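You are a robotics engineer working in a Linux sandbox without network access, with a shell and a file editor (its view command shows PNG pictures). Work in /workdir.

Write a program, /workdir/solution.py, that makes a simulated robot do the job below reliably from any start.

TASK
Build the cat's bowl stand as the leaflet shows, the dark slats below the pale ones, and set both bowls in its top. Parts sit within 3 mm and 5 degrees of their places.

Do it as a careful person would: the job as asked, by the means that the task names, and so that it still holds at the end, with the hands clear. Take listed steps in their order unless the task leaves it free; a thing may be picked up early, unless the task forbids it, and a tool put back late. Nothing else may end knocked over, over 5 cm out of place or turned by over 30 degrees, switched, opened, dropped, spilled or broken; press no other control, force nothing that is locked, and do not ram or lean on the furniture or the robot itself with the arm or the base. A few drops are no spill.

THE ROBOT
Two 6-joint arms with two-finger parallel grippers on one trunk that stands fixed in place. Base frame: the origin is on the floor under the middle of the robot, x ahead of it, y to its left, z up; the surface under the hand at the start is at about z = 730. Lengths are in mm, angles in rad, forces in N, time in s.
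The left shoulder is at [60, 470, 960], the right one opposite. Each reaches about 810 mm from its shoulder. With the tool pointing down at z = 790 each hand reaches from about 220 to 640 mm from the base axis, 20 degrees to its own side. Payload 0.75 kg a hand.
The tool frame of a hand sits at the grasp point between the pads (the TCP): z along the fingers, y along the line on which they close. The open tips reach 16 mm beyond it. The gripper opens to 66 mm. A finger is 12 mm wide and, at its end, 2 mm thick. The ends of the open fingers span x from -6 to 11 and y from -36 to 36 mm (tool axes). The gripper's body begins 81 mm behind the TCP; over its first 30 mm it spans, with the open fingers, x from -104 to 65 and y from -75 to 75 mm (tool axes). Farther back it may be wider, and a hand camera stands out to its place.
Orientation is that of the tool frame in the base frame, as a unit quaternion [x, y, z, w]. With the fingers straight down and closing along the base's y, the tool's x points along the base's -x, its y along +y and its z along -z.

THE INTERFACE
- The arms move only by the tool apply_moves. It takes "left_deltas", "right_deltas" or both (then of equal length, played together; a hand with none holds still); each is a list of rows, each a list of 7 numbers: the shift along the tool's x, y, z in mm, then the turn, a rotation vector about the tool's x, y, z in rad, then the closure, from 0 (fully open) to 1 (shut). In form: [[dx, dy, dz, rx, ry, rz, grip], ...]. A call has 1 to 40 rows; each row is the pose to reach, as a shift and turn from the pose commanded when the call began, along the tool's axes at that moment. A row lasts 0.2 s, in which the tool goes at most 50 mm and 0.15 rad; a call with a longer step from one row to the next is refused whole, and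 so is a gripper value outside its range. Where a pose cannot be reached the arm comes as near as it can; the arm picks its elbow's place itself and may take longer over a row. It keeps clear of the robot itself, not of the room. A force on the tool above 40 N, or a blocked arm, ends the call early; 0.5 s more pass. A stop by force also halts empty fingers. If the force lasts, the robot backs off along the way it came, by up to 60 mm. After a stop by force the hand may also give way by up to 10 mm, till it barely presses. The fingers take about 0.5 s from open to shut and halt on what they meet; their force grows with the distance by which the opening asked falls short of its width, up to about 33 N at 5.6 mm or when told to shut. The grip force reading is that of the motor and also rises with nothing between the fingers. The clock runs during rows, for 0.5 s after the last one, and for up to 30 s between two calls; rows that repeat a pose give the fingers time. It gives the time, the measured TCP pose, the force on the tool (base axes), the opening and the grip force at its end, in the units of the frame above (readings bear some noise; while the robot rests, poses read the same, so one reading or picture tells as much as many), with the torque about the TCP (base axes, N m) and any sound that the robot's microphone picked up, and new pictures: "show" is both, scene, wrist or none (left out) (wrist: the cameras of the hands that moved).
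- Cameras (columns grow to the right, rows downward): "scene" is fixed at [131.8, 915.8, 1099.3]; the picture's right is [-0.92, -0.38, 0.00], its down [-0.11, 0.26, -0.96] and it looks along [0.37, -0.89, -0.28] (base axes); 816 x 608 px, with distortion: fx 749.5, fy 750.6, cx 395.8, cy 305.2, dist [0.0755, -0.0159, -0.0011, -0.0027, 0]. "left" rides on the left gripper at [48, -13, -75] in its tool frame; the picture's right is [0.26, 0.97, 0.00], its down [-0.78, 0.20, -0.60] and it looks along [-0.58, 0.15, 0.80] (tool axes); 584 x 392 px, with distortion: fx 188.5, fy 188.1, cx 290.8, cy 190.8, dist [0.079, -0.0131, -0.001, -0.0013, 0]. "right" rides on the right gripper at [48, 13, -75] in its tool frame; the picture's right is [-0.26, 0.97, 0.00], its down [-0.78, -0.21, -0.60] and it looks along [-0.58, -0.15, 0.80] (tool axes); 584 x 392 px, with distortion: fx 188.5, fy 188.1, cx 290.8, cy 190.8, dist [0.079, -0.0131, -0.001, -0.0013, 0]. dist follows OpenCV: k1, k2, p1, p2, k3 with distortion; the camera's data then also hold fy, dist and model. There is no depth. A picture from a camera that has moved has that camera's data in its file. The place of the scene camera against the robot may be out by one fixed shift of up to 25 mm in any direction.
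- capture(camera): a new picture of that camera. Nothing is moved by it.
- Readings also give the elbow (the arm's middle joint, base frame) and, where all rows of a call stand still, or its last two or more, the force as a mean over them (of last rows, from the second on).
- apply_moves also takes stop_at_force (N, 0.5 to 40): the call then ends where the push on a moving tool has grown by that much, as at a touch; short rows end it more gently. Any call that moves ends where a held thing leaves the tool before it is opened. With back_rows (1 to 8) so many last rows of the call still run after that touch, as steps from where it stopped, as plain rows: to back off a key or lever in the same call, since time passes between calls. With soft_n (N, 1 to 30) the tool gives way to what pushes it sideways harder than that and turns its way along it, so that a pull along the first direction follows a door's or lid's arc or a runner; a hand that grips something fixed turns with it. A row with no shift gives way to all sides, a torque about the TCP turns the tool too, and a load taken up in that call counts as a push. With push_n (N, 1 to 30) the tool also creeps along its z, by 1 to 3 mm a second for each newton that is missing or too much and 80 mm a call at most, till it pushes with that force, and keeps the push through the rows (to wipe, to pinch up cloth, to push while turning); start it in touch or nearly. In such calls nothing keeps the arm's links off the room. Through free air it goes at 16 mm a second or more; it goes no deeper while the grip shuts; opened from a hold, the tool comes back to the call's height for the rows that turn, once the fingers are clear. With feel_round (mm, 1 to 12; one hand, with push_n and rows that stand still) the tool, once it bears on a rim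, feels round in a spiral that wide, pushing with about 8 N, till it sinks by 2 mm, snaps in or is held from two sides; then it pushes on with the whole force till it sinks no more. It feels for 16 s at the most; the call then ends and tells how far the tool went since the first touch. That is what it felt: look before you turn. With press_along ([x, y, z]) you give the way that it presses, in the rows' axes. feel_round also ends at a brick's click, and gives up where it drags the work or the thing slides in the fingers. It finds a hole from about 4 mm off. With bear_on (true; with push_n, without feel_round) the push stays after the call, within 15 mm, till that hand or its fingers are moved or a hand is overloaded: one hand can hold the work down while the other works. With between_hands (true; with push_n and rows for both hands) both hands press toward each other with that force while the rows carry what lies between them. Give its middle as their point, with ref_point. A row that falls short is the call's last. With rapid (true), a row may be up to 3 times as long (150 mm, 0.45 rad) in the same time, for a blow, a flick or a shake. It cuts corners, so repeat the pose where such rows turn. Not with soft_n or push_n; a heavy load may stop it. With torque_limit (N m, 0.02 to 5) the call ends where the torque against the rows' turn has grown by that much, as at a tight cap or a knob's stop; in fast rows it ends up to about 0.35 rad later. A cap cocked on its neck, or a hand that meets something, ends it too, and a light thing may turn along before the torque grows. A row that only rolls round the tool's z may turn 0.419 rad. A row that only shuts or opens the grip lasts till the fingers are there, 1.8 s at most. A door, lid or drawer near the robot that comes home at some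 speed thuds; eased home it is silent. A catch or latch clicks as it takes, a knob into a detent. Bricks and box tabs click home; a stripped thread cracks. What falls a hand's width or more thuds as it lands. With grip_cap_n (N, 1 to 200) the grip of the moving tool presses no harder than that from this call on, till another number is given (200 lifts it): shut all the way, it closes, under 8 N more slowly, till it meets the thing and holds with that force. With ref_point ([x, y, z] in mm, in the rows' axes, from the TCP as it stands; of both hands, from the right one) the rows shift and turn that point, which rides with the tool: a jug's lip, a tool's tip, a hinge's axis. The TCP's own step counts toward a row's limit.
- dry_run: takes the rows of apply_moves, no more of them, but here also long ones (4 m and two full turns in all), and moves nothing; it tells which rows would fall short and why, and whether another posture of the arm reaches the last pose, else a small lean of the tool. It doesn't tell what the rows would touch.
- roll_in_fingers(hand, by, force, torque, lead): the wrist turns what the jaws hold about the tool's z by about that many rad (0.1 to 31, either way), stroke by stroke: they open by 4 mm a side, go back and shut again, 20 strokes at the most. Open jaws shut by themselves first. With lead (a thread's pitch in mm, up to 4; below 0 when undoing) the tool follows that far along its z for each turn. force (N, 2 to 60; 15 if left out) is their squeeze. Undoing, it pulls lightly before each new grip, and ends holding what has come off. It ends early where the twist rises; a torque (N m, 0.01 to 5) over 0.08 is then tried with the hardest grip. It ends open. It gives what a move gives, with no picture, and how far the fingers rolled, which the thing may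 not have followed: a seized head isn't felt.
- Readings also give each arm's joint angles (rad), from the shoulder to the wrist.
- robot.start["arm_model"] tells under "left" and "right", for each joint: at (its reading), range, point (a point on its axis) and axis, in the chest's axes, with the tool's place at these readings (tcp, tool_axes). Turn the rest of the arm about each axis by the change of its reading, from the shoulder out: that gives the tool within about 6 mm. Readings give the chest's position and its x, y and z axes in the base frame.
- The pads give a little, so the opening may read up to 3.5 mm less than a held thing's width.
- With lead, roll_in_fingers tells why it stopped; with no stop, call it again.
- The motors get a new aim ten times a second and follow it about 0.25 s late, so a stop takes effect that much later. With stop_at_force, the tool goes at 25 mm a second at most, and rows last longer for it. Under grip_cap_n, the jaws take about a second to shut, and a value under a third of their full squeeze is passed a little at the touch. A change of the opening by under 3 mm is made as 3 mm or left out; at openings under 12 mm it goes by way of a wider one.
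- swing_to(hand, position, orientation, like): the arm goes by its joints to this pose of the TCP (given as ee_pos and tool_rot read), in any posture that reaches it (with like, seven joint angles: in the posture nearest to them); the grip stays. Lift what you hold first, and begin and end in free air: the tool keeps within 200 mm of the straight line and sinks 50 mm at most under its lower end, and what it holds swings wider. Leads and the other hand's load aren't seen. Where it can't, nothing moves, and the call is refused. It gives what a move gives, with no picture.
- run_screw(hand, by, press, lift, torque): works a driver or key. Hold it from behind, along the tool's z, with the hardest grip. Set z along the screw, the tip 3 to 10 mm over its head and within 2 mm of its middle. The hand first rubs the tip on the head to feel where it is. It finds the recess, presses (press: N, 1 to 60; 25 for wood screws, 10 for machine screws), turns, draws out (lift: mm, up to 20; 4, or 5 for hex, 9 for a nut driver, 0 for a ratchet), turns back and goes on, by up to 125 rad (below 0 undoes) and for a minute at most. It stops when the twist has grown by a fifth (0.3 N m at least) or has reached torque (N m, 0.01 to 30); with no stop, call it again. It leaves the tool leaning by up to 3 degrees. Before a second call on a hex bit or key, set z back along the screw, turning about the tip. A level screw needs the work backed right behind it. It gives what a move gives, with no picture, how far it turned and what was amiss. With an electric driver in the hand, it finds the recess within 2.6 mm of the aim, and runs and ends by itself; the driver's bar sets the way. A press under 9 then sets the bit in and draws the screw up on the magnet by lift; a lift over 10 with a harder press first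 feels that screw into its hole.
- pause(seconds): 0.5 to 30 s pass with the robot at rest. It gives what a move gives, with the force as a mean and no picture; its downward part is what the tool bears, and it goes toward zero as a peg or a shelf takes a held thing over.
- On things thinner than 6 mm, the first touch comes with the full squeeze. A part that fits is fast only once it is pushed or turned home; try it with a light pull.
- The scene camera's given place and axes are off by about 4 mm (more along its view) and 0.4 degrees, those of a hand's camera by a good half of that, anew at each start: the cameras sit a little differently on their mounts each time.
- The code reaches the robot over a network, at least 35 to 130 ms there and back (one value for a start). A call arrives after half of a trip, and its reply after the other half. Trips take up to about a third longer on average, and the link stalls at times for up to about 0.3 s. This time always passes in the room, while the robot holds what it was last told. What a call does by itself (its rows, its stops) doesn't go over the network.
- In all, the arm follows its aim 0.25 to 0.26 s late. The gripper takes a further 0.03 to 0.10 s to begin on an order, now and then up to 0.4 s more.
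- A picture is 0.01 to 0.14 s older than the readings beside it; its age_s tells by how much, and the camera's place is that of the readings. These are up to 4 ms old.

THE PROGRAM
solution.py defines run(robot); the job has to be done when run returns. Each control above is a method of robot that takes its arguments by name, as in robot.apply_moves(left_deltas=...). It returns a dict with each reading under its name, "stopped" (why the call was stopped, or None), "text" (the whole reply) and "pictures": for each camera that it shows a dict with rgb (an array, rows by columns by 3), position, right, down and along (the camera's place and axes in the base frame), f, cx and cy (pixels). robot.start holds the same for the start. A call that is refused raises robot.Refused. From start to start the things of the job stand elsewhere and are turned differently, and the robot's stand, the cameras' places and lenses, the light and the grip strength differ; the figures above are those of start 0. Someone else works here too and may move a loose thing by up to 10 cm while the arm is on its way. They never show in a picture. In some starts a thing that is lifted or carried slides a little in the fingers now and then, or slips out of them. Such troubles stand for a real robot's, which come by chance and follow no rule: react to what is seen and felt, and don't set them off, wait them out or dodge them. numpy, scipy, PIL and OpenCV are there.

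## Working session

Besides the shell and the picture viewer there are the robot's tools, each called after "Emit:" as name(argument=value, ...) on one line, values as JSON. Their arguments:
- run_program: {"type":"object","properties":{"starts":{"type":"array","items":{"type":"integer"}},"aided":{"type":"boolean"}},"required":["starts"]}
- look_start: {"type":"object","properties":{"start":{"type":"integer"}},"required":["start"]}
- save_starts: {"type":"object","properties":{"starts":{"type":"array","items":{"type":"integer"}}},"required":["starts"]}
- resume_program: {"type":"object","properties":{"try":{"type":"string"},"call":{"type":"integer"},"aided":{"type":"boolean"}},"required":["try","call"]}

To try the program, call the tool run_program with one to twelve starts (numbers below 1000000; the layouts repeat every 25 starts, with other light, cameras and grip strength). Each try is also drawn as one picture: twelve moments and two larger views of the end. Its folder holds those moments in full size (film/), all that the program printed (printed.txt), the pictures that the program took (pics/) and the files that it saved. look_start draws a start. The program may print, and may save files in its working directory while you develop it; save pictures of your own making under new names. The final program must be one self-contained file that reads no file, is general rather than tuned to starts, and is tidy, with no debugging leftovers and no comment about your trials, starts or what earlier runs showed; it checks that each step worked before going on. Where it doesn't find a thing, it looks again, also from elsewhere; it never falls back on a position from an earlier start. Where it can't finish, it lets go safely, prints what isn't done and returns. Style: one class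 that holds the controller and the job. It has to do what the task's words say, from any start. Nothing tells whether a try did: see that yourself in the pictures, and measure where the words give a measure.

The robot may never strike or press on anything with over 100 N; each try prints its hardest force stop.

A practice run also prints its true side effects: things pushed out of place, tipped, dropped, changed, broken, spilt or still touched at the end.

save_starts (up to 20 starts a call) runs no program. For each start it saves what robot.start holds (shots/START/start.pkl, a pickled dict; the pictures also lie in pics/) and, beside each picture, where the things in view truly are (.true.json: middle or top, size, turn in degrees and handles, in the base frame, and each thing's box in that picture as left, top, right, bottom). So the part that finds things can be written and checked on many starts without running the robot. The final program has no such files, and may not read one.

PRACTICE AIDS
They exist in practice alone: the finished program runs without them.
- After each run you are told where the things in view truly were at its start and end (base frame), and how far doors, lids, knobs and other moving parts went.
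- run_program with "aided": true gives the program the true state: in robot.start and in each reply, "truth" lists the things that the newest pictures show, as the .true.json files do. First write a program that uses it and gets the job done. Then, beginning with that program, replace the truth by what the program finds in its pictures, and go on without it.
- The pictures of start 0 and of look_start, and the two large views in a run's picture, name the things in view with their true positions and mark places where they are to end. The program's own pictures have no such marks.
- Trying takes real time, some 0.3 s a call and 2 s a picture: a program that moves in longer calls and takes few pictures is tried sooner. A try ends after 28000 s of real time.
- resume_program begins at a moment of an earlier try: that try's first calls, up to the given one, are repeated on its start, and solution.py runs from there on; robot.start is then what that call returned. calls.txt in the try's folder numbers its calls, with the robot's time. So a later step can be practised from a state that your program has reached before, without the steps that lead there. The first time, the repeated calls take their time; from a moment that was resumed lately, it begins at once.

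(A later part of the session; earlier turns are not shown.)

```bash
cd /workdir/dev; cat plan.py job.py
```

```text
# ---------------------------------------------------------------- grasps and seats

PINCH = np.array([3.5, 0, 10])  # where the pads press, in the tool's frame
VIEW_EDGE = 52.0  # how far along the tool's x a hand camera sees what the hand holds


def pinches(points, headings, leans, roll=0):
    """Tool poses for all these pinch points (x runs along the heading), headings and leans, in degrees."""
    tools = pose(points)[:, None] @ spin(EX, rad(roll)) @ tool_at((0, 0, 0), 0.0, rad(leans)) @ pose(-PINCH)
    return (spin(EZ, rad(headings))[:, None, None] @ tools).reshape(-1, 4, 4)


def handle(shape, grasps, width, twins, reach=np.inf):
    """Tell a shape its grasps, the fingers' gap, and the turns that leave it alike.

    A grasp costs more as it lies off the shape's middle line, by 1 at the reach, and as more of the shape lies
    behind the hand camera's view.
    """
    pinch = carry(grasps, PINCH[None])[:, 0]
    unseen = np.mean(carry(inverse(grasps), shape.points)[..., 0] > VIEW_EDGE, 1)
    shape.grasps, shape.width, shape.twins = grasps, width, np.array(twins)
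    shape.grasp_cost = np.sum(pinch[:, :2] ** 2, 1) / reach ** 2 + 6 * (unseen - unseen.min()) + \
        0.3 * (np.sum(pinch * grasps[:, :3, 2], 1) > -8)


HALF_TURNS = [np.eye(4), *spin(np.eye(3), np.pi)]
SLAT_GRASPS = pinches([(x, 0, 8) for x in range(-110, 111, 10)], [90, 270], range(-60, 61, 5))
handle(LEG, pinches([(x, 0, z) for x in (-9.5, -5, 0, 5, 9.5) for z in (-19, 0, 19)], [0, 90, 180, 270],
                    np.arange(-180, 180, 7.5)), 28.0, [np.eye(4), spin(unit([1, 1, 0]), np.pi)], 7)
handle(DARK_SLAT, SLAT_GRASPS, 8.0, HALF_TURNS, 90)
handle(PALE_SLAT, SLAT_GRASPS, 8.0, HALF_TURNS, 90)
handle(PANEL, pinches([(x, 0, 20) for x in range(-20, 21, 10)], [90, 270], range(-60, 61, 5)), 8.0, HALF_TURNS, 25)
handle(TOP, pinches([(0, 0, -2)], [0, 180], range(-45, 46, 3)), 29.0, HALF_TURNS)
# The outer finger slants from the bowl's flange to its wall; in any other grasp the bowl would swing.
handle(BOWL, np.concatenate([pinches([(0, 47.2 * side, -8.0)], range(0, 360, 15), range(-30, 26, 5), -32 * side)
                             for side in (-1, 1)]), 9.0, spin(EZ, rad(np.arange(0, 360, 15))))


def squared(in_hand):
    """The nearest pose of a flat-faced part that lies flat between the pads."""
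    across = in_hand[:3, :3] @ np.round(in_hand[1, :3])
    flat = pose(PINCH, turn(np.cross(across, EY))) @ pose(-PINCH) @ in_hand
    return shifted(flat, -flat[1, 3] * EY)


def spot(name, shape, base, at, yaw=0, entry=0.0, drop=0.0, attitude=UPRIGHT):
    """A place for a part on a base. The part meets its holes entry mm above it, and may be let go drop mm early."""
    return Record(name=name, shape=shape, base=base, local=pose(at) @ spin(EZ, rad(yaw)) @ attitude, entry=entry,
                  drop=drop, part=None)


def seats_on(plinth):
    """The leaflet's steps in their order; in each, the far seats come first."""
    rows, ends = (('far', 1), ('near', -1)), (('right', -1), ('left', 1))
    return [[spot(f'{row} {end} leg', LEG, plinth, (60 * x, 140 * y, 42), 180 * (y > 0) + 90 * (x != y), 15)
             for row, x in rows for end, y in ends],
            [spot(f'{row} dark slat', DARK_SLAT, plinth, (60 * x, 0, 26), 0, 64, 48) for row, x in rows],
            [spot(f'{row} pale slat', PALE_SLAT, plinth, (60 * x, 0, 58), 0, 32, 20) for row, x in rows],
            [spot(f'{end} end panel', PANEL, plinth, (0, 140 * y, 41.5), 90, 64, 30) for end, y in ends],
            [spot('top', TOP, plinth, (0, 0, 82), 0, 15)],
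            [spot(f'{end} bowl', BOWL, plinth, (0, 66 * y, 91), 0, 40, 30) for end, y in ends]]


def stops_on(rack, shape):
    """Where a part can stand on the rack, to be taken again by another grasp or by the other hand."""
    if shape is LEG:
        return [spot('rack', LEG, rack, (*at, 40), yaw, 15) for at in RACK_HOLES for yaw in (0, 90, 180, 270)] + \
            [spot('rack', LEG, rack, (0, y, 22), attitude=spin(EX, np.pi / 2) @ spin(EZ, roll))
             for y in (-72, 0, 72) for roll in rad([0, 90, 180, 270])]
    height = 8 - shape.bounds[0, 2]
    return [spot('rack', shape, rack, (0, y, height)) for y in (-72, -36, 0, 36, 72) if shape is not TOP]


def where(place):
    return place.base.pose @ place.local


def misfit(part, place):
    """How far each of the part's corners is from where the place wants it."""
    corners = box_points(part.shape.bounds)
    return carry(part.pose, corners) - carry(where(place), corners)


def align(part, target):
    """Of the part's poses that look alike, take the one nearest to the target."""
    twins = part.pose @ part.shape.twins
    part.pose = twins[np.argmin(np.linalg.norm(gap(twins, target)[:, 3:], axis=1))]
WIDEST = 66.0
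BOARD = 742.0  # the job's board lies on the bench
PLINTH_HEIGHT = BOARD + 23
PALE_WOOD = np.array([245, 230, 203])
# What each hand looks at first: x and y from the plinth (y to its own side), heading, distance.
SCAN = [(0, 50, -15, 360), (0, 110, -70, 270), (-120, 90, -10, 270), (-200, 120, 0, 270), (-160, 300, 0, 270),
        (-50, 280, 0, 270), (60, 280, 0, 280), (-50, 400, 60, 280), (-70, 200, -90, 280)]
SHORTEST_SPAN, LONGEST_SPAN = 270.0, 596.0  # from shoulder to wrist
STRETCH = 3.0  # how much of its reserve in reach a hand may use for a part that it already holds
SLACK = 13.0  # how much wider than a part the fingers open to pass it
STOPOVER = 5.0  # what it costs, beside awkward poses, to set a part down on its way
TURNING = [0, 1, 3, 4, 5, 6]  # the robot lists seven joints, of which these turn
# How far the errors of an arm's readings may go: joint zeros (rad), the shoulder's place (mm),
# and the camera's place on the hand (mm, rad).
ARM_ERRORS = np.array([0.015, 0.008, 0.01] + [0.04] * 3 + [12.0] * 3 + [2.3, 2.3, 1.0] + [0.004] * 3)


class Trouble(Exception):
    """A step did not work as it should."""


class StandBuilder:
    """Builds the cat's bowl stand: sees, plans and moves."""

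    def __init__(self, robot):
        self.robot = robot
        self.arms = {name: self.make_arm(name, side) for name, side in (('left', 1), ('right', -1))}
        self.read(robot.start)
        self.scene_pose = camera_pose(robot.start['pictures']['scene'])
        self.plinth, self.rack = thing(PLINTH, pose()), thing(RACK, pose())
        self.steps = seats_on(self.plinth)
        self.seats = [seat for step in self.steps for seat in step]
        self.site = self.ground = self.last = None
        self.things, self.rounds = [], 0
        self.balance = {name: np.ones(3, np.float32) for name in ('scene', *self.arms)}

    # ------------------------------------------------------------ the arms and their errors

    def make_arm(self, name, side):
        start = self.robot.start
        model = start['arm_model'][name]
        points = np.array(model['point'])
        arm = Record(name=name, side=side, shoulder=points[1] + start['chest position'],
                     upper=np.linalg.norm(points[3] - points[1]), fore=np.linalg.norm(points[5] - points[3]),
                     tool=np.linalg.norm(model['tcp'] - points[5]),
                     errors=np.zeros(len(ARM_ERRORS)), doubt=np.diag(ARM_ERRORS ** 2),
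                     trim=np.zeros((2, 6)), command=None, in_step=False, grip=0.0, held=None,
                     bias=np.eye(4), lens=None)
        arm.given_mount = inverse(self.reading(start, name)) @ camera_pose(start['pictures'][name])
        q = joints_for(arm, self.reading(start, name))[0]
        axes = jacobian(arm, q)[3:].T
        arm.signs = np.sign(np.sum(axes * np.array(model['axis'])[TURNING], 1))
        arm.zeros = q - arm.signs * np.array(model['at'])[TURNING]
        arm.limits = np.sort(arm.signs * np.array(model['range'])[TURNING].T + arm.zeros, 0) + \
            np.outer([1, -1], [0.1, 0.04, 0.1, 1.2, 0.1, 0.15])
        return arm

    @staticmethod
    def reading(reply, name):
        return pose(reply[name + '_ee_pos'], Rotation.from_quat(reply[name + '_tool_rot']).as_matrix())

    def read(self, reply):
        for name, arm in self.arms.items():
            arm.q = joints_for(arm, self.reading(reply, name))[0]
            if arm.held is not None:
                arm.held.pose = self.seen_tool(arm) @ arm.in_hand
            arm.opening = reply[name + '_opening']
        return reply

    @staticmethod
    def true_tool(arm, q=None, errors=None):
        """Where the tool truly is at these motor angles."""
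        q, errors = arm.q if q is None else q, arm.errors if errors is None else errors
        return shifted(tool_pose(arm, q + errors[..., :6]), errors[..., 6:9])

    def seen_tool(self, arm):
        """Where the tool is, given the last picture from about here."""
        return inverse(arm.bias) @ self.true_tool(arm)

    @staticmethod
    def true_mount(arm, errors=None):
        return nudge(arm.given_mount, (arm.errors if errors is None else errors)[..., 9:])

    @staticmethod
    def motor_angles(arm, tool):
        """The motor angles that truly bring the tool to these poses, and the wrist's span."""
        q, span = joints_for(arm, shifted(tool, -arm.errors[6:9]), least_bend=0.25)
        return q - arm.errors[:6], span

    def reachable(self, arm, tool, stretch=0.0):
        """Whether the hand gets to these poses with some reserve, which stretch (mm) uses up."""
        q, span = self.motor_angles(arm, tool)
        within = (q > arm.limits[0] - stretch / 200) & (q < arm.limits[1] + stretch / 200)
        within = within.all(-1) & (span > SHORTEST_SPAN - 10 * stretch) & (span < LONGEST_SPAN + stretch)
        return within & (np.abs(q[..., 4] - 1.125) < 0.825 + stretch / 50)

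    def links(self, arm, q=None):
        """The arm's links, as things that hide and hinder."""
        q = arm.q if q is None else q
        frames, tool = shifted(link_poses(arm, q + arm.errors[:6]), arm.errors[6:9]), self.true_tool(arm, q)
        return [thing(PALM, tool), thing(finger_shape(arm.opening), tool), thing(LINK, frames[2]),
                thing(LINK, frames[1]), thing(COLUMN, frames[0])]

    def expect(self, views):
        """Put one hand's views where the arm's known errors place them; returns that belief."""
        arm, slopes = views[0].arm, []
        probes = arm.errors + 0.01 * np.diag(ARM_ERRORS)
        for view in views:
            view.pose, view.mount = self.true_tool(arm, view.q), self.true_mount(arm)
            moved = self.true_tool(arm, view.q, probes) @ self.true_mount(arm, probes) @ inverse(view.mount)
            slopes.append(gap(moved, view.pose).T / (0.01 * ARM_ERRORS))
        slope = np.vstack(slopes)
        known = belief(views, slope @ arm.doubt @ slope.T + np.kron(np.eye(len(views)), spread(0.45, 0.12)))
        known.slope = slope
        return known

    def learn(self, known):
        """Update an arm's errors from where its pictures turned out to be taken; the rest is its bias there."""
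        arm, last = known.items[0].arm, known.items[-1]
        gain = arm.doubt @ known.slope.T @ np.linalg.inv(known.doubt)
        arm.errors = arm.errors + gain @ gap(np.array([view.pose for view in known.items]), known.poses).ravel()
        arm.doubt = arm.doubt - gain @ (known.doubt - known.left) @ gain.T + np.diag((0.01 * ARM_ERRORS) ** 2)
        arm.bias = self.true_tool(arm, last.q) @ inverse(last.pose)

    # ------------------------------------------------------------ moving

    @staticmethod
    def lag(arm, q):
        """How far the joints rest from their command after moving up and after moving down."""
        reach = arm.upper * np.sin(q[1]) + arm.fore * np.sin(q[1] + q[2])
        levers = -jacobian(arm, q)[2]
        sag = np.array([0, 0.052 * reach - 5.2, 6.5, 0.055 * levers[3], 0.02 * levers[4], 0])
        sag[1:3] += np.array([0.02, 0.04]) * (levers[1] - reach)
        friction = np.array([2.4, 0.03 * reach, 7.0, 3.5, 3.7, 2.8])
        return np.array([sag - friction, sag + friction]) / 1000 + arm.trim

    def send(self, arm, commands):
        """Command these joint angles, one row each."""
        poses = []
        for tool in tool_pose(arm, np.array(commands)):
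            last = poses[-1] if poses else arm.command
            step = gap(tool, last)
            pieces = int(max(np.linalg.norm(step[:3]) / 48, np.linalg.norm(step[3:]) / 0.14)) + 1
            poses += [nudge(last, step * (k + 1) / pieces) for k in range(pieces)]
        for first in range(0, len(poses), 40):
            steps = inverse(arm.command) @ np.array(poses[first:first + 40])
            rows = np.column_stack([steps[:, :3, 3], turn_of(steps), np.full(len(steps), arm.grip)])
            reply = self.read(self.robot.apply_moves(**{arm.name + '_deltas': rows.tolist()}))
            arm.command = poses[first + len(rows) - 1]
            if reply['stopped'] or 'out of reach' in reply['text']:
                arm.command, arm.in_step = tool_pose(arm, arm.q - self.lag(arm, arm.q).mean(0)), False
                raise Trouble(f'the {arm.name} hand was stopped: {reply["stopped"] or "out of reach"}')

    def follow(self, arm, path, free=True):
        """Take the joints through these angles, leading each by its sag and friction; in free air, learn those."""
        command, last = joints_for(arm, arm.command)[0], arm.q
        up, down = self.lag(arm, last)
        slack = np.clip((last - command - up) / np.maximum(down - up, 1e-3), 0, 1)
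        commands, still = [], np.ones(6, bool)
        for q in path:
            slack = np.clip(slack - (q - last) / 0.001, 0, 1)
            still &= np.abs(q - arm.q) < 2e-4
            up, down = self.lag(arm, q)
            commands.append(np.where(still, command, q - up - slack * (down - up)))
            last = q
        self.send(arm, commands)
        if free:
            miss = np.clip(arm.q - last, -0.012, 0.012) * ~still
            arm.trim += 0.45 * miss * np.array([(slack == 0) + 0.5 * (slack == 1), (slack == 1) + 0.5 * (slack == 0)])

    def relax(self, arm):
        """Stop pushing, without moving."""
        self.send(arm, [arm.q - self.lag(arm, arm.q).mean(0)])

    def line(self, arm, goal, pace, start=None):
        """Joint angles along the straight way to a tool pose, at about pace mm a row."""
        start = self.true_tool(arm) if start is None else start
        step = gap(goal, start)
        rows = int(max(np.linalg.norm(step[:3]), 200 * np.linalg.norm(step[3:])) / pace) + 2
        share = np.sin(np.linspace(0, np.pi / 2, rows + 1)) ** 2
        path = np.unwrap(self.motor_angles(arm, nudge(start, np.outer(share, step)))[0], axis=0)
        return np.clip(path, arm.limits[0] - 0.05, arm.limits[1] + 0.05)

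    def lower(self, arm, goal, way=EZ, free=True):
        """Line up with the goal at once, then go straight in, against the way."""
        over = shifted(goal, 0.9 * (gap(self.true_tool(arm), goal)[:3] @ way) * way)
        self.follow(arm, np.vstack([self.line(arm, over, 12)[1:], self.line(arm, goal, 7, over)[1:]]), free)

    def withdraw(self, arm, shift):
        self.follow(arm, self.line(arm, shifted(self.true_tool(arm), shift), 12)[1:], free=False)

    def swing(self, arm, q):
        """Go to these joint angles, in free air; this also makes the commanded pose known."""
        command = tool_pose(arm, q - self.lag(arm, q).mean(0))
        self.read(self.robot.swing_to(hand=arm.name, position=command[:3, 3].tolist(),
                                      orientation=Rotation.from_matrix(command[:3, :3]).as_quat().tolist(),
                                      like=np.insert((q - arm.zeros) * arm.signs, 2, 0).tolist()))
        arm.command, arm.in_step = command, True

    def arc(self, arm, start, goal):
        """Joint angles of a smooth move by the joints."""
        tools = tool_pose(arm, np.linspace(start, goal, 12))
        steps = gap(tools[1:], tools[:-1])
        rows = int(np.maximum(np.linalg.norm(steps[:, :3], axis=1) / 28, np.linalg.norm(steps[:, 3:], axis=1) / 0.09).sum()) + 2
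        share = np.linspace(0, 1, rows + 1)[1:]
        return start + np.outer(share - 0.6 * np.sin(2 * np.pi * share) / (2 * np.pi), goal - start)

    def set_grip(self, arm, opening):
        arm.grip = float(np.clip(1 - opening / WIDEST, 0, 1))
        self.send(arm, [joints_for(arm, arm.command)[0]])

    def other(self, arm):
        return next(other for other in self.arms.values() if other is not arm)

    def heights(self, arm, margin):
        """The relief that this arm has to keep clear of."""
        hands = self.links(self.other(arm))[:2]
        return relief([item for item in self.things if item is not arm.held] + hands, self.ground, margin)

    @staticmethod
    def bulk(arm):
        """Points on the hand and on what it holds."""
        held = [] if arm.held is None else [carry(arm.in_hand, arm.held.shape.points)]
        return np.vstack([hand_points(arm.opening)] + held)

    def travel(self, arm, goal):
        """Go straight up till clear of all that may stand about, across by the joints, and straight down."""
        heights, bulk, arm.bias = np.maximum(self.heights(arm, 12), BOARD + 85), self.bulk(arm), np.eye(4)
        ends = np.array([self.true_tool(arm), goal])
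        lifts = np.clip(18 - headroom(heights, ends, bulk), 0, 160)
        for extra in range(0, 200, 25):
            up, down = (self.line(arm, shifted(end, (lift + extra) * EZ), 16, end) for end, lift in zip(ends, lifts))
            across = self.arc(arm, up[-1], down[-1])
            if headroom(heights, self.true_tool(arm, across), bulk).min() > 12:
                break
        else:
            raise Trouble(f'there is no clear way for the {arm.name} hand')
        if not arm.in_step:
            self.follow(arm, up, free=False)
            self.swing(arm, up[-1])
            up = up[-1:]
        self.follow(arm, np.vstack([up[1:], across, down[-2::-1]]))

    @staticmethod
    def home(arm):
        return tool_at(arm.shoulder + (270, -70 * arm.side, 40))

    def park(self, arm):
        if np.linalg.norm(gap(self.true_tool(arm), self.home(arm))[:3]) > 40:
            self.travel(arm, self.home(arm))

    def park_both(self):
        for arm in self.arms.values():
            self.park(arm)
```

```bash
cd /workdir/dev; cat see.py find.py
```

```text
    # ------------------------------------------------------------ seeing

    def picture(self, name):
        picture = self.robot.capture(camera=name)['pictures'][name]
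        arm = self.arms.get(name)
        if arm is None:
            view = make_view(picture, self.scene_pose)
        else:
            view = make_view(picture, self.true_tool(arm), self.true_mount(arm))
            view.q = arm.q
            mask_fingers(view, arm.opening)
            arm.lens = arm.lens or view
        view.arm, view.rgb = arm, view.rgb * self.balance[name]
        view.robot = [link for other in self.arms.values() if other is not arm for link in self.links(other)]
        return view

    def viewpoints(self, arm, target, distance, headings, leans):
        """Tool poses from which the hand's camera sees the target clear of the fingers."""
        tools = tool_at((0, 0, 0), np.reshape(headings, (-1, 1)), np.reshape(leans, (1, -1))).reshape(-1, 4, 4)
        spot = arm.given_mount[:3, 3] + distance * unit([-0.2, 0.05 * arm.side, 1])
        return shifted(tools, target - tools[:, :3, :3] @ spot)

    def find_plinth(self, view):
        """The places where a fixed view may show the plinth, best first."""
        found = []
        for height in PLINTH_HEIGHT + np.array([-15, 0, 15]):
            for place in sweep([view], PLINTH, height, ((280, 780), (-300, 420)), rad(np.arange(-90, 90, 3)), 2, 4, 3):
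                body = thing(PLINTH, place)
                known = belief([body], spread(8, (0.3, 0.3, 2)))
                seek([view], body, known.doubt)
                fit([view], [body], [known])
                face = np.vstack([circle(radius, at, 12) for at in BOWL_HOLES for radius in (20, 40, 62)])
                grey = sample(view.rgb, pixels(view, carry(body.pose, np.insert(face, 2, 10, 1)))).mean(1)
                found.append((agreement(body) - np.mean(grey < 0.7 * np.percentile(grey, 80)), body.pose))
        return [pose([*place[:2, 3], PLINTH_HEIGHT - 10]) @ spin(EZ, turn_of(place)[2])
                for _, place in sorted(found, key=lambda item: -item[0])]

    def set_ground(self, floor):
        """The bare relief: the board, the robot's own trunk, and the leaflets that lean behind the plinth."""
        x, y = np.ogrid[:RELIEF_SIZE[0], :RELIEF_SIZE[1]]
        behind, aside = (row[0] * (x + RELIEF_CORNER[0]) + row[1] * (y + RELIEF_CORNER[1]) + row[3]
                         for row in inverse(self.site)[:2])
        behind -= np.where(np.abs(aside) < 215, 106, 180)
        self.ground = np.where(x + RELIEF_CORNER[0] < 120, 1300, np.maximum(BOARD + 1.4 * behind, floor)).astype(np.float32)

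    def scan(self, arm):
        """Pictures of this arm's side of the board, one by one; each round takes them from other places."""
        self.park(self.other(arm))
        twist, shift = 35 * np.sin(2.1 * self.rounds), 45 * np.sin(self.rounds * np.array([1.3, 2.7]))
        for x, y, heading, distance in SCAN:
            target = carry(self.site, np.array([[x + shift[0], arm.side * (y + shift[1]), 0]]))[0]
            tools = self.viewpoints(arm, target, distance, rad(arm.side * (heading + twist)), rad(np.arange(10, 50, 5)))
            tools = tools[self.reachable(arm, tools)]
            tools = tools[headroom(self.heights(arm, 12), tools, self.bulk(arm)) > 15]
            if len(tools):
                self.travel(arm, tools[0])
                yield self.picture(arm.name)
        self.park(arm)

    def locate(self, view):
        """Find from the plinth where a hand's view was taken, and learn from it; returns whether that worked."""
        known = self.expect([view])
        aim(view, [self.plinth], known.doubt)
        fit([view], [self.plinth], [known], reaches=(4, 2))
        tried, agreed = self.plinth.support[0]
        if agreed > 0.45 * tried + 12:
            self.learn(known)
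            return True
        view.pose = known.poses[0]
        return False

    def even_colours(self, name, views):
        """Take a camera's colour cast out, by the plinth's pale wood."""
        gain = PALE_WOOD / np.maximum(face_colour(views, self.plinth), 100)
        self.balance[name] = (gain / gain[1]).astype(np.float32)
        for view in views:
            view.rgb = view.rgb * self.balance[name]

    def calibrate(self, site):
        """Scan round the plinth that may be at this site, learning the arms' errors; returns the views if it is."""
        self.site = self.plinth.pose = site
        self.things, views = [self.plinth], []
        self.set_ground(BOARD + 110)
        for arm in self.arms.values():
            arm.errors, arm.doubt = np.zeros(len(ARM_ERRORS)), np.diag(ARM_ERRORS ** 2)
            own, located = zip(*[(view, self.locate(view)) for view in self.scan(arm)])
            if sum(located) < 3:
                return None
            self.even_colours(arm.name, own)
            views += own
        return views

    def pictures(self, arms, scene=True):
        return [self.picture(name) for name in [arm.name for arm in arms] + ['scene'] * scene]

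    def adjust(self, views, doubts, ties=()):
        """Fit the views, and some bodies that are given with their doubts, to all else that is known.

        Returns what came out for the hands.
        """
        subjects = [body for body, _ in doubts]
        held = [arm.held for arm in self.arms.values()]
        rest = [body for body in self.things if not among(body, subjects + held)]
        hands = [[view for view in views if view.arm is arm] for arm in self.arms.values()]
        hands = [self.expect(own) for own in hands if own]
        beliefs = [belief([view], spread(0.4, 0.03)) for view in views if not view.arm]
        beliefs += [belief([body], doubt) for body, doubt in doubts]
        if among(self.plinth, rest):
            frame = [self.plinth] + [body for body in rest if body.seat]
            for body in frame[1:]:
                body.pose = where(body.seat)
            slope = np.vstack([leverage(body.pose[:3, 3] - self.plinth.pose[:3, 3]) for body in frame])
            play = block_diag(spread(0.01, 0.001), *[spread(0.3, 0.4)] * (len(frame) - 1))
            beliefs.append(belief(frame, slope @ spread((0.3, 0.3, 0.1), (0.03, 0.03, 0.08)) @ slope.T + play))
        others = [belief([body], doubt_of(body, 0.3 if body is self.rack else 1.5))
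                  for body in rest if body is not self.plinth and not body.seat]
        fit(views, subjects + rest, hands + beliefs + others, ties=ties, reaches=(5, 3, 2))
        for known in others:
            known.items[0].pose = known.poses[0]
        return hands

    def second_guess(self, views, part, doubt):
        """Search more widely for a part, and move it if it fits clearly better elsewhere; returns whether it did."""
        guess, others = thing(part.shape, part.pose), [body for body in self.things if body is not part]
        seek(views, guess, doubt, others)
        fit(views, [guess], [belief([guess], doubt)], others, reaches=(3, 2))
        step = gap(guess.pose, part.pose)
        lead = 3 + 0.04 * part.support[:, 0].sum() + 0.5 * step @ np.linalg.solve(doubt, step)
        better = merit(guess) > merit(part) + lead and agreement(guess) > 0.5
        if better:
            part.pose = guess.pose
        return better

    def look(self, views, part, distance):
        """Measure where a resting part is, which may have moved by some distance; returns whether it is seen."""
        hands = self.adjust(views, [(part, doubt_of(part, 1.2))])
        lengthwise = spread((0, 0.2 * part.shape.bounds[1, 1], 0), 0, part.pose)
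        if self.second_guess(views, part, doubt_of(part, distance) + lengthwise):
            hands = self.adjust(views, [(part, doubt_of(part, 1.2))])
        for known in hands:
            self.learn(known)
        return agreement(part) > 0.55

    def watch(self, views):
        """Measure where the part in the first view's hand is: in the fingers, and against all else."""
        arm, part = views[0].arm, views[0].arm.held
        flat = not among(part.shape, (TOP, BOWL))
        play = spread((1, 0.5, 1), (0.8, 1.2, 0.6)) if flat else spread(1, 2)
        slide = spread((4, 0.5, 4), (0.8, 5, 0.8)) if flat else spread((3, 2, 3), (8, 5, 4))
        for last in (False, True):
            in_hand = squared(arm.in_hand) if flat else arm.in_hand
            lever = leverage(in_hand[:3, 3] - PINCH)
            part.pose = self.true_tool(arm) @ in_hand
            hands = self.adjust(views, [(part, spread(50, 50))], [(views[0], part, in_hand, lever @ play @ lever.T)])
            lever = np.kron(np.eye(2), views[0].pose[:3, :3]) @ lever
            slid = not last and self.second_guess(views, part, lever @ slide @ lever.T)
            arm.in_hand = inverse(views[0].pose) @ part.pose
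            if not slid:
                break
        for known in hands:
            self.learn(known)

    def examine(self, part):
        """Look at a resting part with each hand in turn; returns the views."""
        views = []
        for arm in self.arms.values():
            self.park(self.other(arm))
            end = carry(part.pose, np.outer([-0.6, 0.6], part.shape.bounds[1] * EY))
            for distance in (170, 260):
                if self.point_camera(arm, part, end[np.argmax(arm.side * end[:, 1])], distance):
                    views.append(self.picture(arm.name))
        return views + [self.picture('scene')]

    def point_camera(self, arm, body, target, distance):
        """Go where the hand's camera sees much of the body round the target; returns whether there is such a place."""
        tools = self.viewpoints(arm, target, distance, rad(np.arange(0, 360, 20)), rad([0, 15, 30, 45]))
        tools = tools[self.reachable(arm, tools)]
        tools = tools[headroom(self.heights(arm, 30), tools, self.bulk(arm)) > 20]
        view, scores = Record(**vars(arm.lens)), []
        view.robot = self.links(self.other(arm))
        for view.pose in tools:
            points = carry(body.pose, edge_points(view, body, self.things).points)
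            scores.append(np.sum(np.exp(-np.linalg.norm(points - target, axis=1) / 80)))
        if scores:
            self.travel(arm, tools[np.argmax(scores)])
        return bool(scores)
    # ------------------------------------------------------------ finding the parts

    def area(self):
        """Where on the bench parts may lie."""
        x, y = self.site[:2, 3]
        return (x - 300, x + 200), (y - 560, y + 520)

    def settle(self, views, body, doubt):
        """Move a roughly placed body onto its edges in the views; returns how well it agrees with them."""
        views, known = best_views(views, body, 7, self.things), belief([body], doubt)
        if not views:
            return 0.0
        seek(views[:5], body, doubt, self.things, (3, 2.5, 2, 1.5, 1.2))
        fit(views, [body], [known], self.things, reaches=(3, 2))
        return agreement(body)

    def turn_grooves(self, views, leg, lead=0.0):
        """Turn a leg by quarters if its grooves fit the views better so, by the lead; returns whether it did."""
        views, others = best_views(views, leg, 7, self.things), [body for body in self.things if body is not leg]
        options = [thing(LEG, leg.pose @ spin(EZ, quarter * np.pi / 2)) for quarter in range(4)]
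        for option in options:
            fit(views, [option], [belief([option], spread(1.5, 3))], others, reaches=(2, 2))
        best = max(options, key=lambda option: merit(option) + lead * (option is options[0]))
        if best is not options[0]:
            leg.pose = best.pose
        return best is not options[0]

    def leg_candidates(self, views, count):
        for place in orange_rods(views, self.area(), BOARD, count, self.things):
            options = []
            for roll in rad([0, 30, 60]):
                leg = thing(LEG, place @ spin(EZ, roll))
                options.append((self.settle(views, leg, spread((2.5, 2.5, 4), (5, 5, 12), leg.pose)), leg))
            leg = max(options, key=lambda item: item[0])[1]
            self.turn_grooves(views, leg)
            yield self.settle(views, leg, spread(1.5, 3)), leg

    def slab_candidates(self, views, shape, count):
        for height, attitude, shift, angle in RESTS[shape.name]:
            yaws, tried = [0] if shape is BOWL else np.arange(0, np.pi, 5 / shape.bounds[1, 1]), []
            for place in sweep(views, shape, BOARD + height, self.area(), yaws, 60, attitude=attitude):
                body = thing(shape, place)
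                if len(tried) < count and not any(overlap(body, other) for other in self.things + tried):
                    score = self.settle(views, body, spread(shift, angle, place))
                    red, green, _ = face_colour(views, body, self.things)
                    dark = green < 135 and red > 1.1 * green
                    tried.append(body)
                    yield score * (among(shape, (PLINTH, TOP, BOWL)) or dark == (shape is DARK_SLAT)), body

    def search(self, views, shape, count):
        """Add up to count bodies of this shape that the views show to the known things; returns whether any is."""
        options = self.leg_candidates(views, count + 1) if shape is LEG else self.slab_candidates(views, shape, count + 3)
        found = 0
        for score, body in sorted(options, key=lambda item: -item[0]):
            if found < count and score > 0.5 and not any(overlap(body, other) for other in self.things):
                found += 1
                base = next((base for base in (self.plinth, self.rack) if base.shape is shape), None)
                if base:
                    half_turn = spin(EZ, np.pi * (body.pose[0, 0] < 0))
                    base.pose, body = body.pose @ half_turn, base
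                self.things.append(body)
                for seat in self.seats:
                    if seat.base is body and seat.part:
                        seat.part.pose = where(seat)
                        self.things.append(seat.part)
        return found > 0

    def missing(self):
        """The shapes of which some are not accounted for, with their number."""
        counts = [(shape, count - sum(body.shape is shape for body in self.things)) for shape, count in KIT]
        return [(shape, count) for shape, count in counts if count]

    def forget(self, body):
        """Strike out a thing that is not where it was thought to be, with all that is built on it."""
        if body.seat and among(self.plinth, self.things):
            body.seat.part = body.seat = None
        self.things = [other for other in self.things if other is not body and not (other.seat and other.seat.base is body)]

    def refit(self, views):
        """Fit all things and the views to each other, and forget what the views do not bear out."""
        held = [arm.held for arm in self.arms.values()]
        for arm in self.arms.values():
            arm.doubt = np.diag(ARM_ERRORS ** 2) / 9
        loose = [body for body in self.things if not body.seat and not among(body, [self.plinth, *held])]
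        for known in self.adjust(views, [(body, resting_doubt(body)) for body in loose]):
            self.learn(known)
        for body in [body for body in self.things if not among(body, held)]:
            if agreement(body) < (0.55 if among(body, loose) else 0.4 * (body.support[:, 0].sum() > 80)):
                self.forget(body)

    def search_all(self, views):
        """Search the views for all that is missing; the large things first, as they hide others."""
        for size in (130, 0, 0):
            missing = [(shape, count) for shape, count in self.missing() if shape.bounds[1, 1] > size + 2]
            if any([self.search(views, shape, count) for shape, count in missing]):
                self.refit(views)
        self.set_ground(BOARD)

    def take_stock(self):
        """Look over the whole board anew."""
        self.rounds += 1
        self.set_ground(BOARD + 110)
        views = [view for arm in self.arms.values() for view in self.scan(arm)]
        self.refit(views)
        self.search_all(views)

    def survey(self):
        """Find the plinth, learn the errors of arms and cameras, and find the parts."""
        for arm in self.arms.values():
            self.swing(arm, self.motor_angles(arm, self.home(arm))[0])
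        for guess in range(4):
            views = self.calibrate(self.find_plinth(self.picture('scene'))[guess])
            if views:
                break
            self.park_both()
        else:
            raise Trouble('the plinth is not to be seen')
        self.search_all(views)
        scene = self.picture('scene')
        known = belief([scene], spread(12, 0.4))
        aim(scene, self.things, known.doubt)
        fit([scene], self.things, [known])
        self.scene_pose = scene.pose
        self.even_colours('scene', [scene])
```

```bash
cd /workdir/dev; cat work.py; cat head.txt
```

```text
    # ------------------------------------------------------------ planning

    def room(self, part, margin, slack=SLACK, cost=0.0, stretch=0.0):
        """What a hand that is about this part has to keep clear of, by the margin."""
        others = [body for body in self.things if body is not part]
        return Record(tight=relief(others, self.ground, margin), wide=relief(others, self.ground, 6), cost=cost,
                      opening=part.shape.width + slack, hand=hand_points(part.shape.width + slack), stretch=stretch)

    def efforts(self, arm, tools, room, drop=0.0, blind=1.0):
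        """How awkward these poses are for a hand (infinite: impossible), and how far above them it has to stop."""
        cost, lift = np.full(tools.shape[:-2], np.inf), np.zeros(tools.shape[:-2])
        fine = (tools[..., 2, 2] < -0.4) & (np.abs(tools[..., 2, 1]) < 0.75)
        fine[fine] = self.reachable(arm, shifted(tools[fine], 30 * EZ), room.stretch)
        lift[fine] = np.maximum(-headroom(room.tight, tools[fine], room.hand), 0)
        tools = shifted(tools, lift[..., None] * EZ)
        fine[fine] = (lift[fine] <= drop + room.stretch) & self.reachable(arm, tools[fine], room.stretch)
        tools = tools[fine]
        q, span = self.motor_angles(arm, tools)
        cost[fine] = (2 * (1 + tools[:, 2, 2]) + 2 * blind * np.maximum(tools[:, 2, 0], 0) + lift[fine] / 12
                      + np.clip(-headroom(room.wide, tools, room.hand) / 6, 0, 1) + np.maximum(span / 15 - 38.3, 0)
                      + 4 * np.maximum(np.abs(q[:, 4] - 1.15) - 0.55, 0) + np.maximum(np.abs(q[:, 5]) - 2.4, 0))
        return cost, lift

    def vacant(self, part, places):
        """Those of the places where no other loose part is in this one's way."""
        others = [body for body in self.things if not body.seat and not among(body, (part, self.plinth, self.rack))]
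        heights = relief(others, 0, 3)
        return [place for place in places
                if among(place.base, self.things) and headroom(heights, where(place), part.shape.points) > 0]

    def plan(self, part, seat):
        """The first move of the best way from where a part is, at rest or held, to a seat; None if there is none."""
        shape, arms = part.shape, list(self.arms.values())
        holder = next((arm for arm in arms if arm.held is part), None)
        room = self.room(part, 2)
        tighter = self.room(part, 1, stretch=STRETCH) if holder else self.room(part, 0, 4, STOPOVER)
        if not self.vacant(part, [seat]):
            return None
        goals, stops = [(seat, 0.0)], self.vacant(part, stops_on(self.rack, shape))

        def moves(arm, grasps, space):
            """For each grasp, the cost of the cheapest goal to carry the part to, and which that is."""
            costs = np.array([self.efforts(arm, where(goal) @ grasps, space, goal.drop, 1.0 if goal is seat else 0.3)[0] + rest
                              for goal, rest in goals])
            return costs.min(0), costs.argmin(0)

        def first_move(place, onward, spaces):
            options = []
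            for arm, (cost, choice) in zip(arms, onward):
                rows = np.flatnonzero(np.isfinite(cost))
                for space in spaces if len(rows) else ():
                    tools = (place @ shape.twins)[:, None] @ shape.grasps[rows]
                    total = self.efforts(arm, tools, space, blind=0.3)[0] + (cost + shape.grasp_cost)[rows] + space.cost
                    twin, k = np.unravel_index(total.argmin(), total.shape)
                    options.append(Record(cost=total[twin, k], arm=arm, twin=shape.twins[twin], opening=space.opening,
                                          grasp=shape.grasps[rows[k]], goal=goals[choice[rows[k]]][0]))
            return min(options, key=lambda option: option.cost, default=Record(cost=np.inf))

        for stopovers in range(3):
            onward = [moves(arm, shape.grasps, room) for arm in arms]
            if holder:
                cost, choice = moves(holder, inverse(holder.in_hand @ shape.twins), tighter)
                k = cost.argmin()
                best = Record(cost=cost[k], arm=holder, twin=shape.twins[k], goal=goals[choice[k]][0])
            else:
                best = first_move(part.pose, onward, (room, tighter))
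            if best.cost < STOPOVER * (stopovers + 1) + 1 or holder and best.goal is seat and np.isfinite(best.cost):
                break
            goals = [(seat, 0.0)] + [(stop, STOPOVER + first_move(where(stop), onward, (room,)).cost) for stop in stops]
        best.part, best.seat = part, seat
        return best if np.isfinite(best.cost) else None

    def choose(self, step):
        """The next move for a step of the leaflet: on with the part in work, else with one that lies, else the easiest."""
        held = [arm.held for arm in self.arms.values() if arm.held]
        for seat in step:
            loose = [body for body in self.things if body.shape is seat.shape and not body.seat]
            groups = [held] if held else [[body for body in loose if body is self.last],
                                          [body for body in loose if abs(body.pose[2, 2]) < 0.9], loose]
            for parts in () if seat.part else groups:
                moves = [move for move in (self.plan(part, seat) for part in parts if among(part, loose)) if move]
                if moves:
                    return min(moves, key=lambda move: move.cost)
        raise Trouble(f'no {step[0].shape.name} is found within reach')

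    # ------------------------------------------------------------ handling

    @staticmethod
    def way_out(tool):
        """The way up that runs between the fingers."""
        return unit(EZ - tool[2, 1] * tool[:3, 1])

    def pick(self, move):
        """Take a part up, unless a close look calls for another plan."""
        arm, part = move.arm, move.part
        self.park(self.other(arm))
        planned = part.pose = part.pose @ move.twin
        way = self.way_out(planned @ move.grasp)
        hover = shifted(planned @ move.grasp, 50 * way)
        self.travel(arm, shifted(hover, max(5 - headroom(self.heights(arm, 4), hover, hand_points(WIDEST)), 0) * EZ))
        views = self.pictures([arm])
        if not self.look(views, part, 4):
            return self.find_again(part)
        turned = part.shape is LEG and self.turn_grooves(views, part, 5)
        if turned or np.linalg.norm(part.pose[:3, 3] - planned[:3, 3]) > 4:
            return
        self.set_grip(arm, move.opening)
        tool = arm.bias @ part.pose @ move.grasp
        self.lower(arm, shifted(tool, 26 * way), way)
        self.lower(arm, tool, way, free=False)
        if gap(self.true_tool(arm), tool)[:3] @ way < 5.5:
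            self.set_grip(arm, 0)
        if not arm.grip == 1 or abs(arm.opening + 1 - part.shape.width) > 4.5:
            self.let_go(arm, move.opening)
            self.find_again(part)
            raise Trouble(f'the fingers missed the {part.shape.name}')
        arm.held, arm.in_hand = part, inverse(self.seen_tool(arm)) @ part.pose
        arm.grasp, arm.origin = move.grasp, part.pose
        arm.in_hand[1, 3] = inverse(move.grasp)[1, 3]
        self.withdraw(arm, 40 * EZ)
        self.watch(self.pictures([arm], scene=False))

    def let_go(self, arm, opening):
        self.relax(arm)
        arm.held = None
        self.set_grip(arm, opening)
        self.withdraw(arm, 55 * self.way_out(self.true_tool(arm)))
        self.set_grip(arm, WIDEST)

    def set_down(self, arm):
        """Give up a grasp: set the part on the rack, or where it came from, as it was first held."""
        part, room = arm.held, self.room(arm.held, 1)
        places = [where(stop) for stop in self.vacant(part, stops_on(self.rack, part.shape)) if not stop.entry]
        tools = (np.reshape(places, (-1, 1, 4, 4)) @ part.shape.twins @ arm.grasp).reshape(-1, 4, 4)
        costs = np.append(self.efforts(arm, tools, room, blind=0.3)[0], 100)
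        tool = np.vstack([tools, [arm.origin @ arm.grasp]])[costs.argmin()]
        self.park(self.other(arm))
        self.travel(arm, shifted(tool, 30 * EZ))
        self.lower(arm, tool, free=False)
        self.let_go(arm, room.opening)
        part.pose = tool @ inverse(arm.grasp)
        self.find_again(part)

    def find_again(self, part):
        """Look for a part near where it was thought to be, and forget it if it is not there."""
        views = self.examine(part)
        if not self.look(views, part, 12):
            self.forget(part)
            raise Trouble(f'the {part.shape.name} is not where it was')
        if part.shape is LEG:
            self.turn_grooves(views, part, 2)

    def carry_to(self, arm, goal, height, aside=0.0, free=True):
        """Lower the held part to a height over its goal; returns whether it got there."""
        tool = arm.bias @ shifted(where(goal) @ pose(aside * EX), height * EZ) @ inverse(arm.in_hand)
        if not self.reachable(arm, tool, STRETCH + 2):
            raise Trouble(f'the {goal.name} is out of reach with this grasp')
        self.lower(arm, tool, free=free)
        return misfit(arm.held, goal)[:, 2].max() < height + 6

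    def thread(self, eyes, goal):
        """Bring the held part into the mouth of its holes or grooves, trying anew where it catches."""
        arm = eyes[0]
        for aside in (0, 0, 1.2, -1.2):
            self.watch(self.pictures(eyes))
            if self.carry_to(arm, goal, goal.entry + 6, aside):
                if not goal.entry:
                    return
                self.watch(self.pictures(eyes, scene=False))
                self.carry_to(arm, goal, goal.entry - 8, aside, free=False)
                self.watch(self.pictures(eyes))
                if misfit(arm.held, goal)[:, 2].max() < goal.entry - 3.5:
                    return
            self.withdraw(arm, (goal.entry + 22 - misfit(arm.held, goal)[:, 2].min()) * EZ)
        raise Trouble(f'the {goal.name} does not go in')

    def put(self, move):
        """Set the held part down at the move's goal, and check where it is then."""
        arm, part, goal = move.arm, move.part, move.goal
        arm.in_hand, other, eyes = arm.in_hand @ move.twin, self.other(arm), [arm]
        self.park(other)
        self.travel(arm, shifted(where(goal), (goal.entry + 24) * EZ) @ inverse(arm.in_hand))
        if goal.entry and part.shape.bounds[1, 1] > 100:
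            ends = carry(part.pose, np.outer([-0.9, 0.9], part.shape.bounds[1] * EY))
            eyes += [other] * self.point_camera(other, part, ends[np.argmax(other.side * ends[:, 1])], 190)
        self.thread(eyes, goal)
        room = self.room(part, 1)
        lift = -headroom(room.tight, where(goal) @ inverse(arm.in_hand), room.hand)
        lift = np.clip(lift, -2, max(goal.entry - 8, 3))
        for height in [*np.arange(goal.entry - 28, lift + 4, -20), lift]:
            if not self.carry_to(arm, goal, height, free=False):
                break
        self.let_go(arm, room.opening)
        part.pose = where(goal)
        views = self.pictures(eyes)
        if not self.look(views, part, 5) or not self.sits(part, goal) or \
                part.shape is LEG and self.turn_grooves(views, part, 5):
            self.find_again(part)
        if goal is move.seat:
            if not self.sits(part, goal):
                raise Trouble(f'the {goal.name} does not sit right')
            goal.part, part.seat = part, goal

    @staticmethod
    def sits(part, place):
        align(part, where(place))
        return (np.abs(misfit(part, place)) < (5, 5, 2.8)).all()

    # ------------------------------------------------------------ the job

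    def empty_hands(self):
        for arm in self.arms.values():
            if arm.held:
                self.set_grip(arm, 0)
                if arm.opening > 3:
                    self.set_down(arm)
                else:
                    self.forget(arm.held)
                    self.let_go(arm, 30)

    def recover(self):
        """After trouble: empty the hands, and look for what is missing."""
        self.empty_hands()
        if self.missing():
            self.take_stock()

    def work(self):
        """Fill the seats in the leaflet's order, till all are done or troubles get too many."""
        troubles, troubled = 0, bool(self.missing())
        for _ in range(150):
            step = next((step for step in self.steps if not all(seat.part for seat in step)), None)
            if step is None:
                return
            try:
                if troubled:
                    troubled = False
                    self.recover()
                move = self.choose(step)
                self.last = move.part
                if not move.arm.held:
                    self.pick(move)
                    continue
                self.put(move)
                troubles *= move.goal is not move.seat
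            except (Trouble, self.robot.Refused) as trouble:
                self.note(trouble)
                troubles, troubled = troubles + 1, True
                if troubles > 6:
                    raise

    def note(self, trouble):
        pass

    def build(self):
        for stages in ((self.survey, self.work), (self.empty_hands,), (self.park_both,)):
            try:
                for stage in stages:
                    stage()
            except (Trouble, self.robot.Refused) as trouble:
                print('Stopped because', trouble)
        undone = [seat.name for seat in self.seats if not seat.part]
        print('Not done: ' + ', '.join(undone) if undone else 'The stand is built and both bowls are in it.')
"""Builds the cat's bowl stand with two arms."""
from types import SimpleNamespace as Record

import cv2
import numpy as np
from scipy.linalg import block_diag
from scipy.ndimage import uniform_filter
from scipy.spatial import cKDTree
from scipy.spatial.transform import Rotation
```

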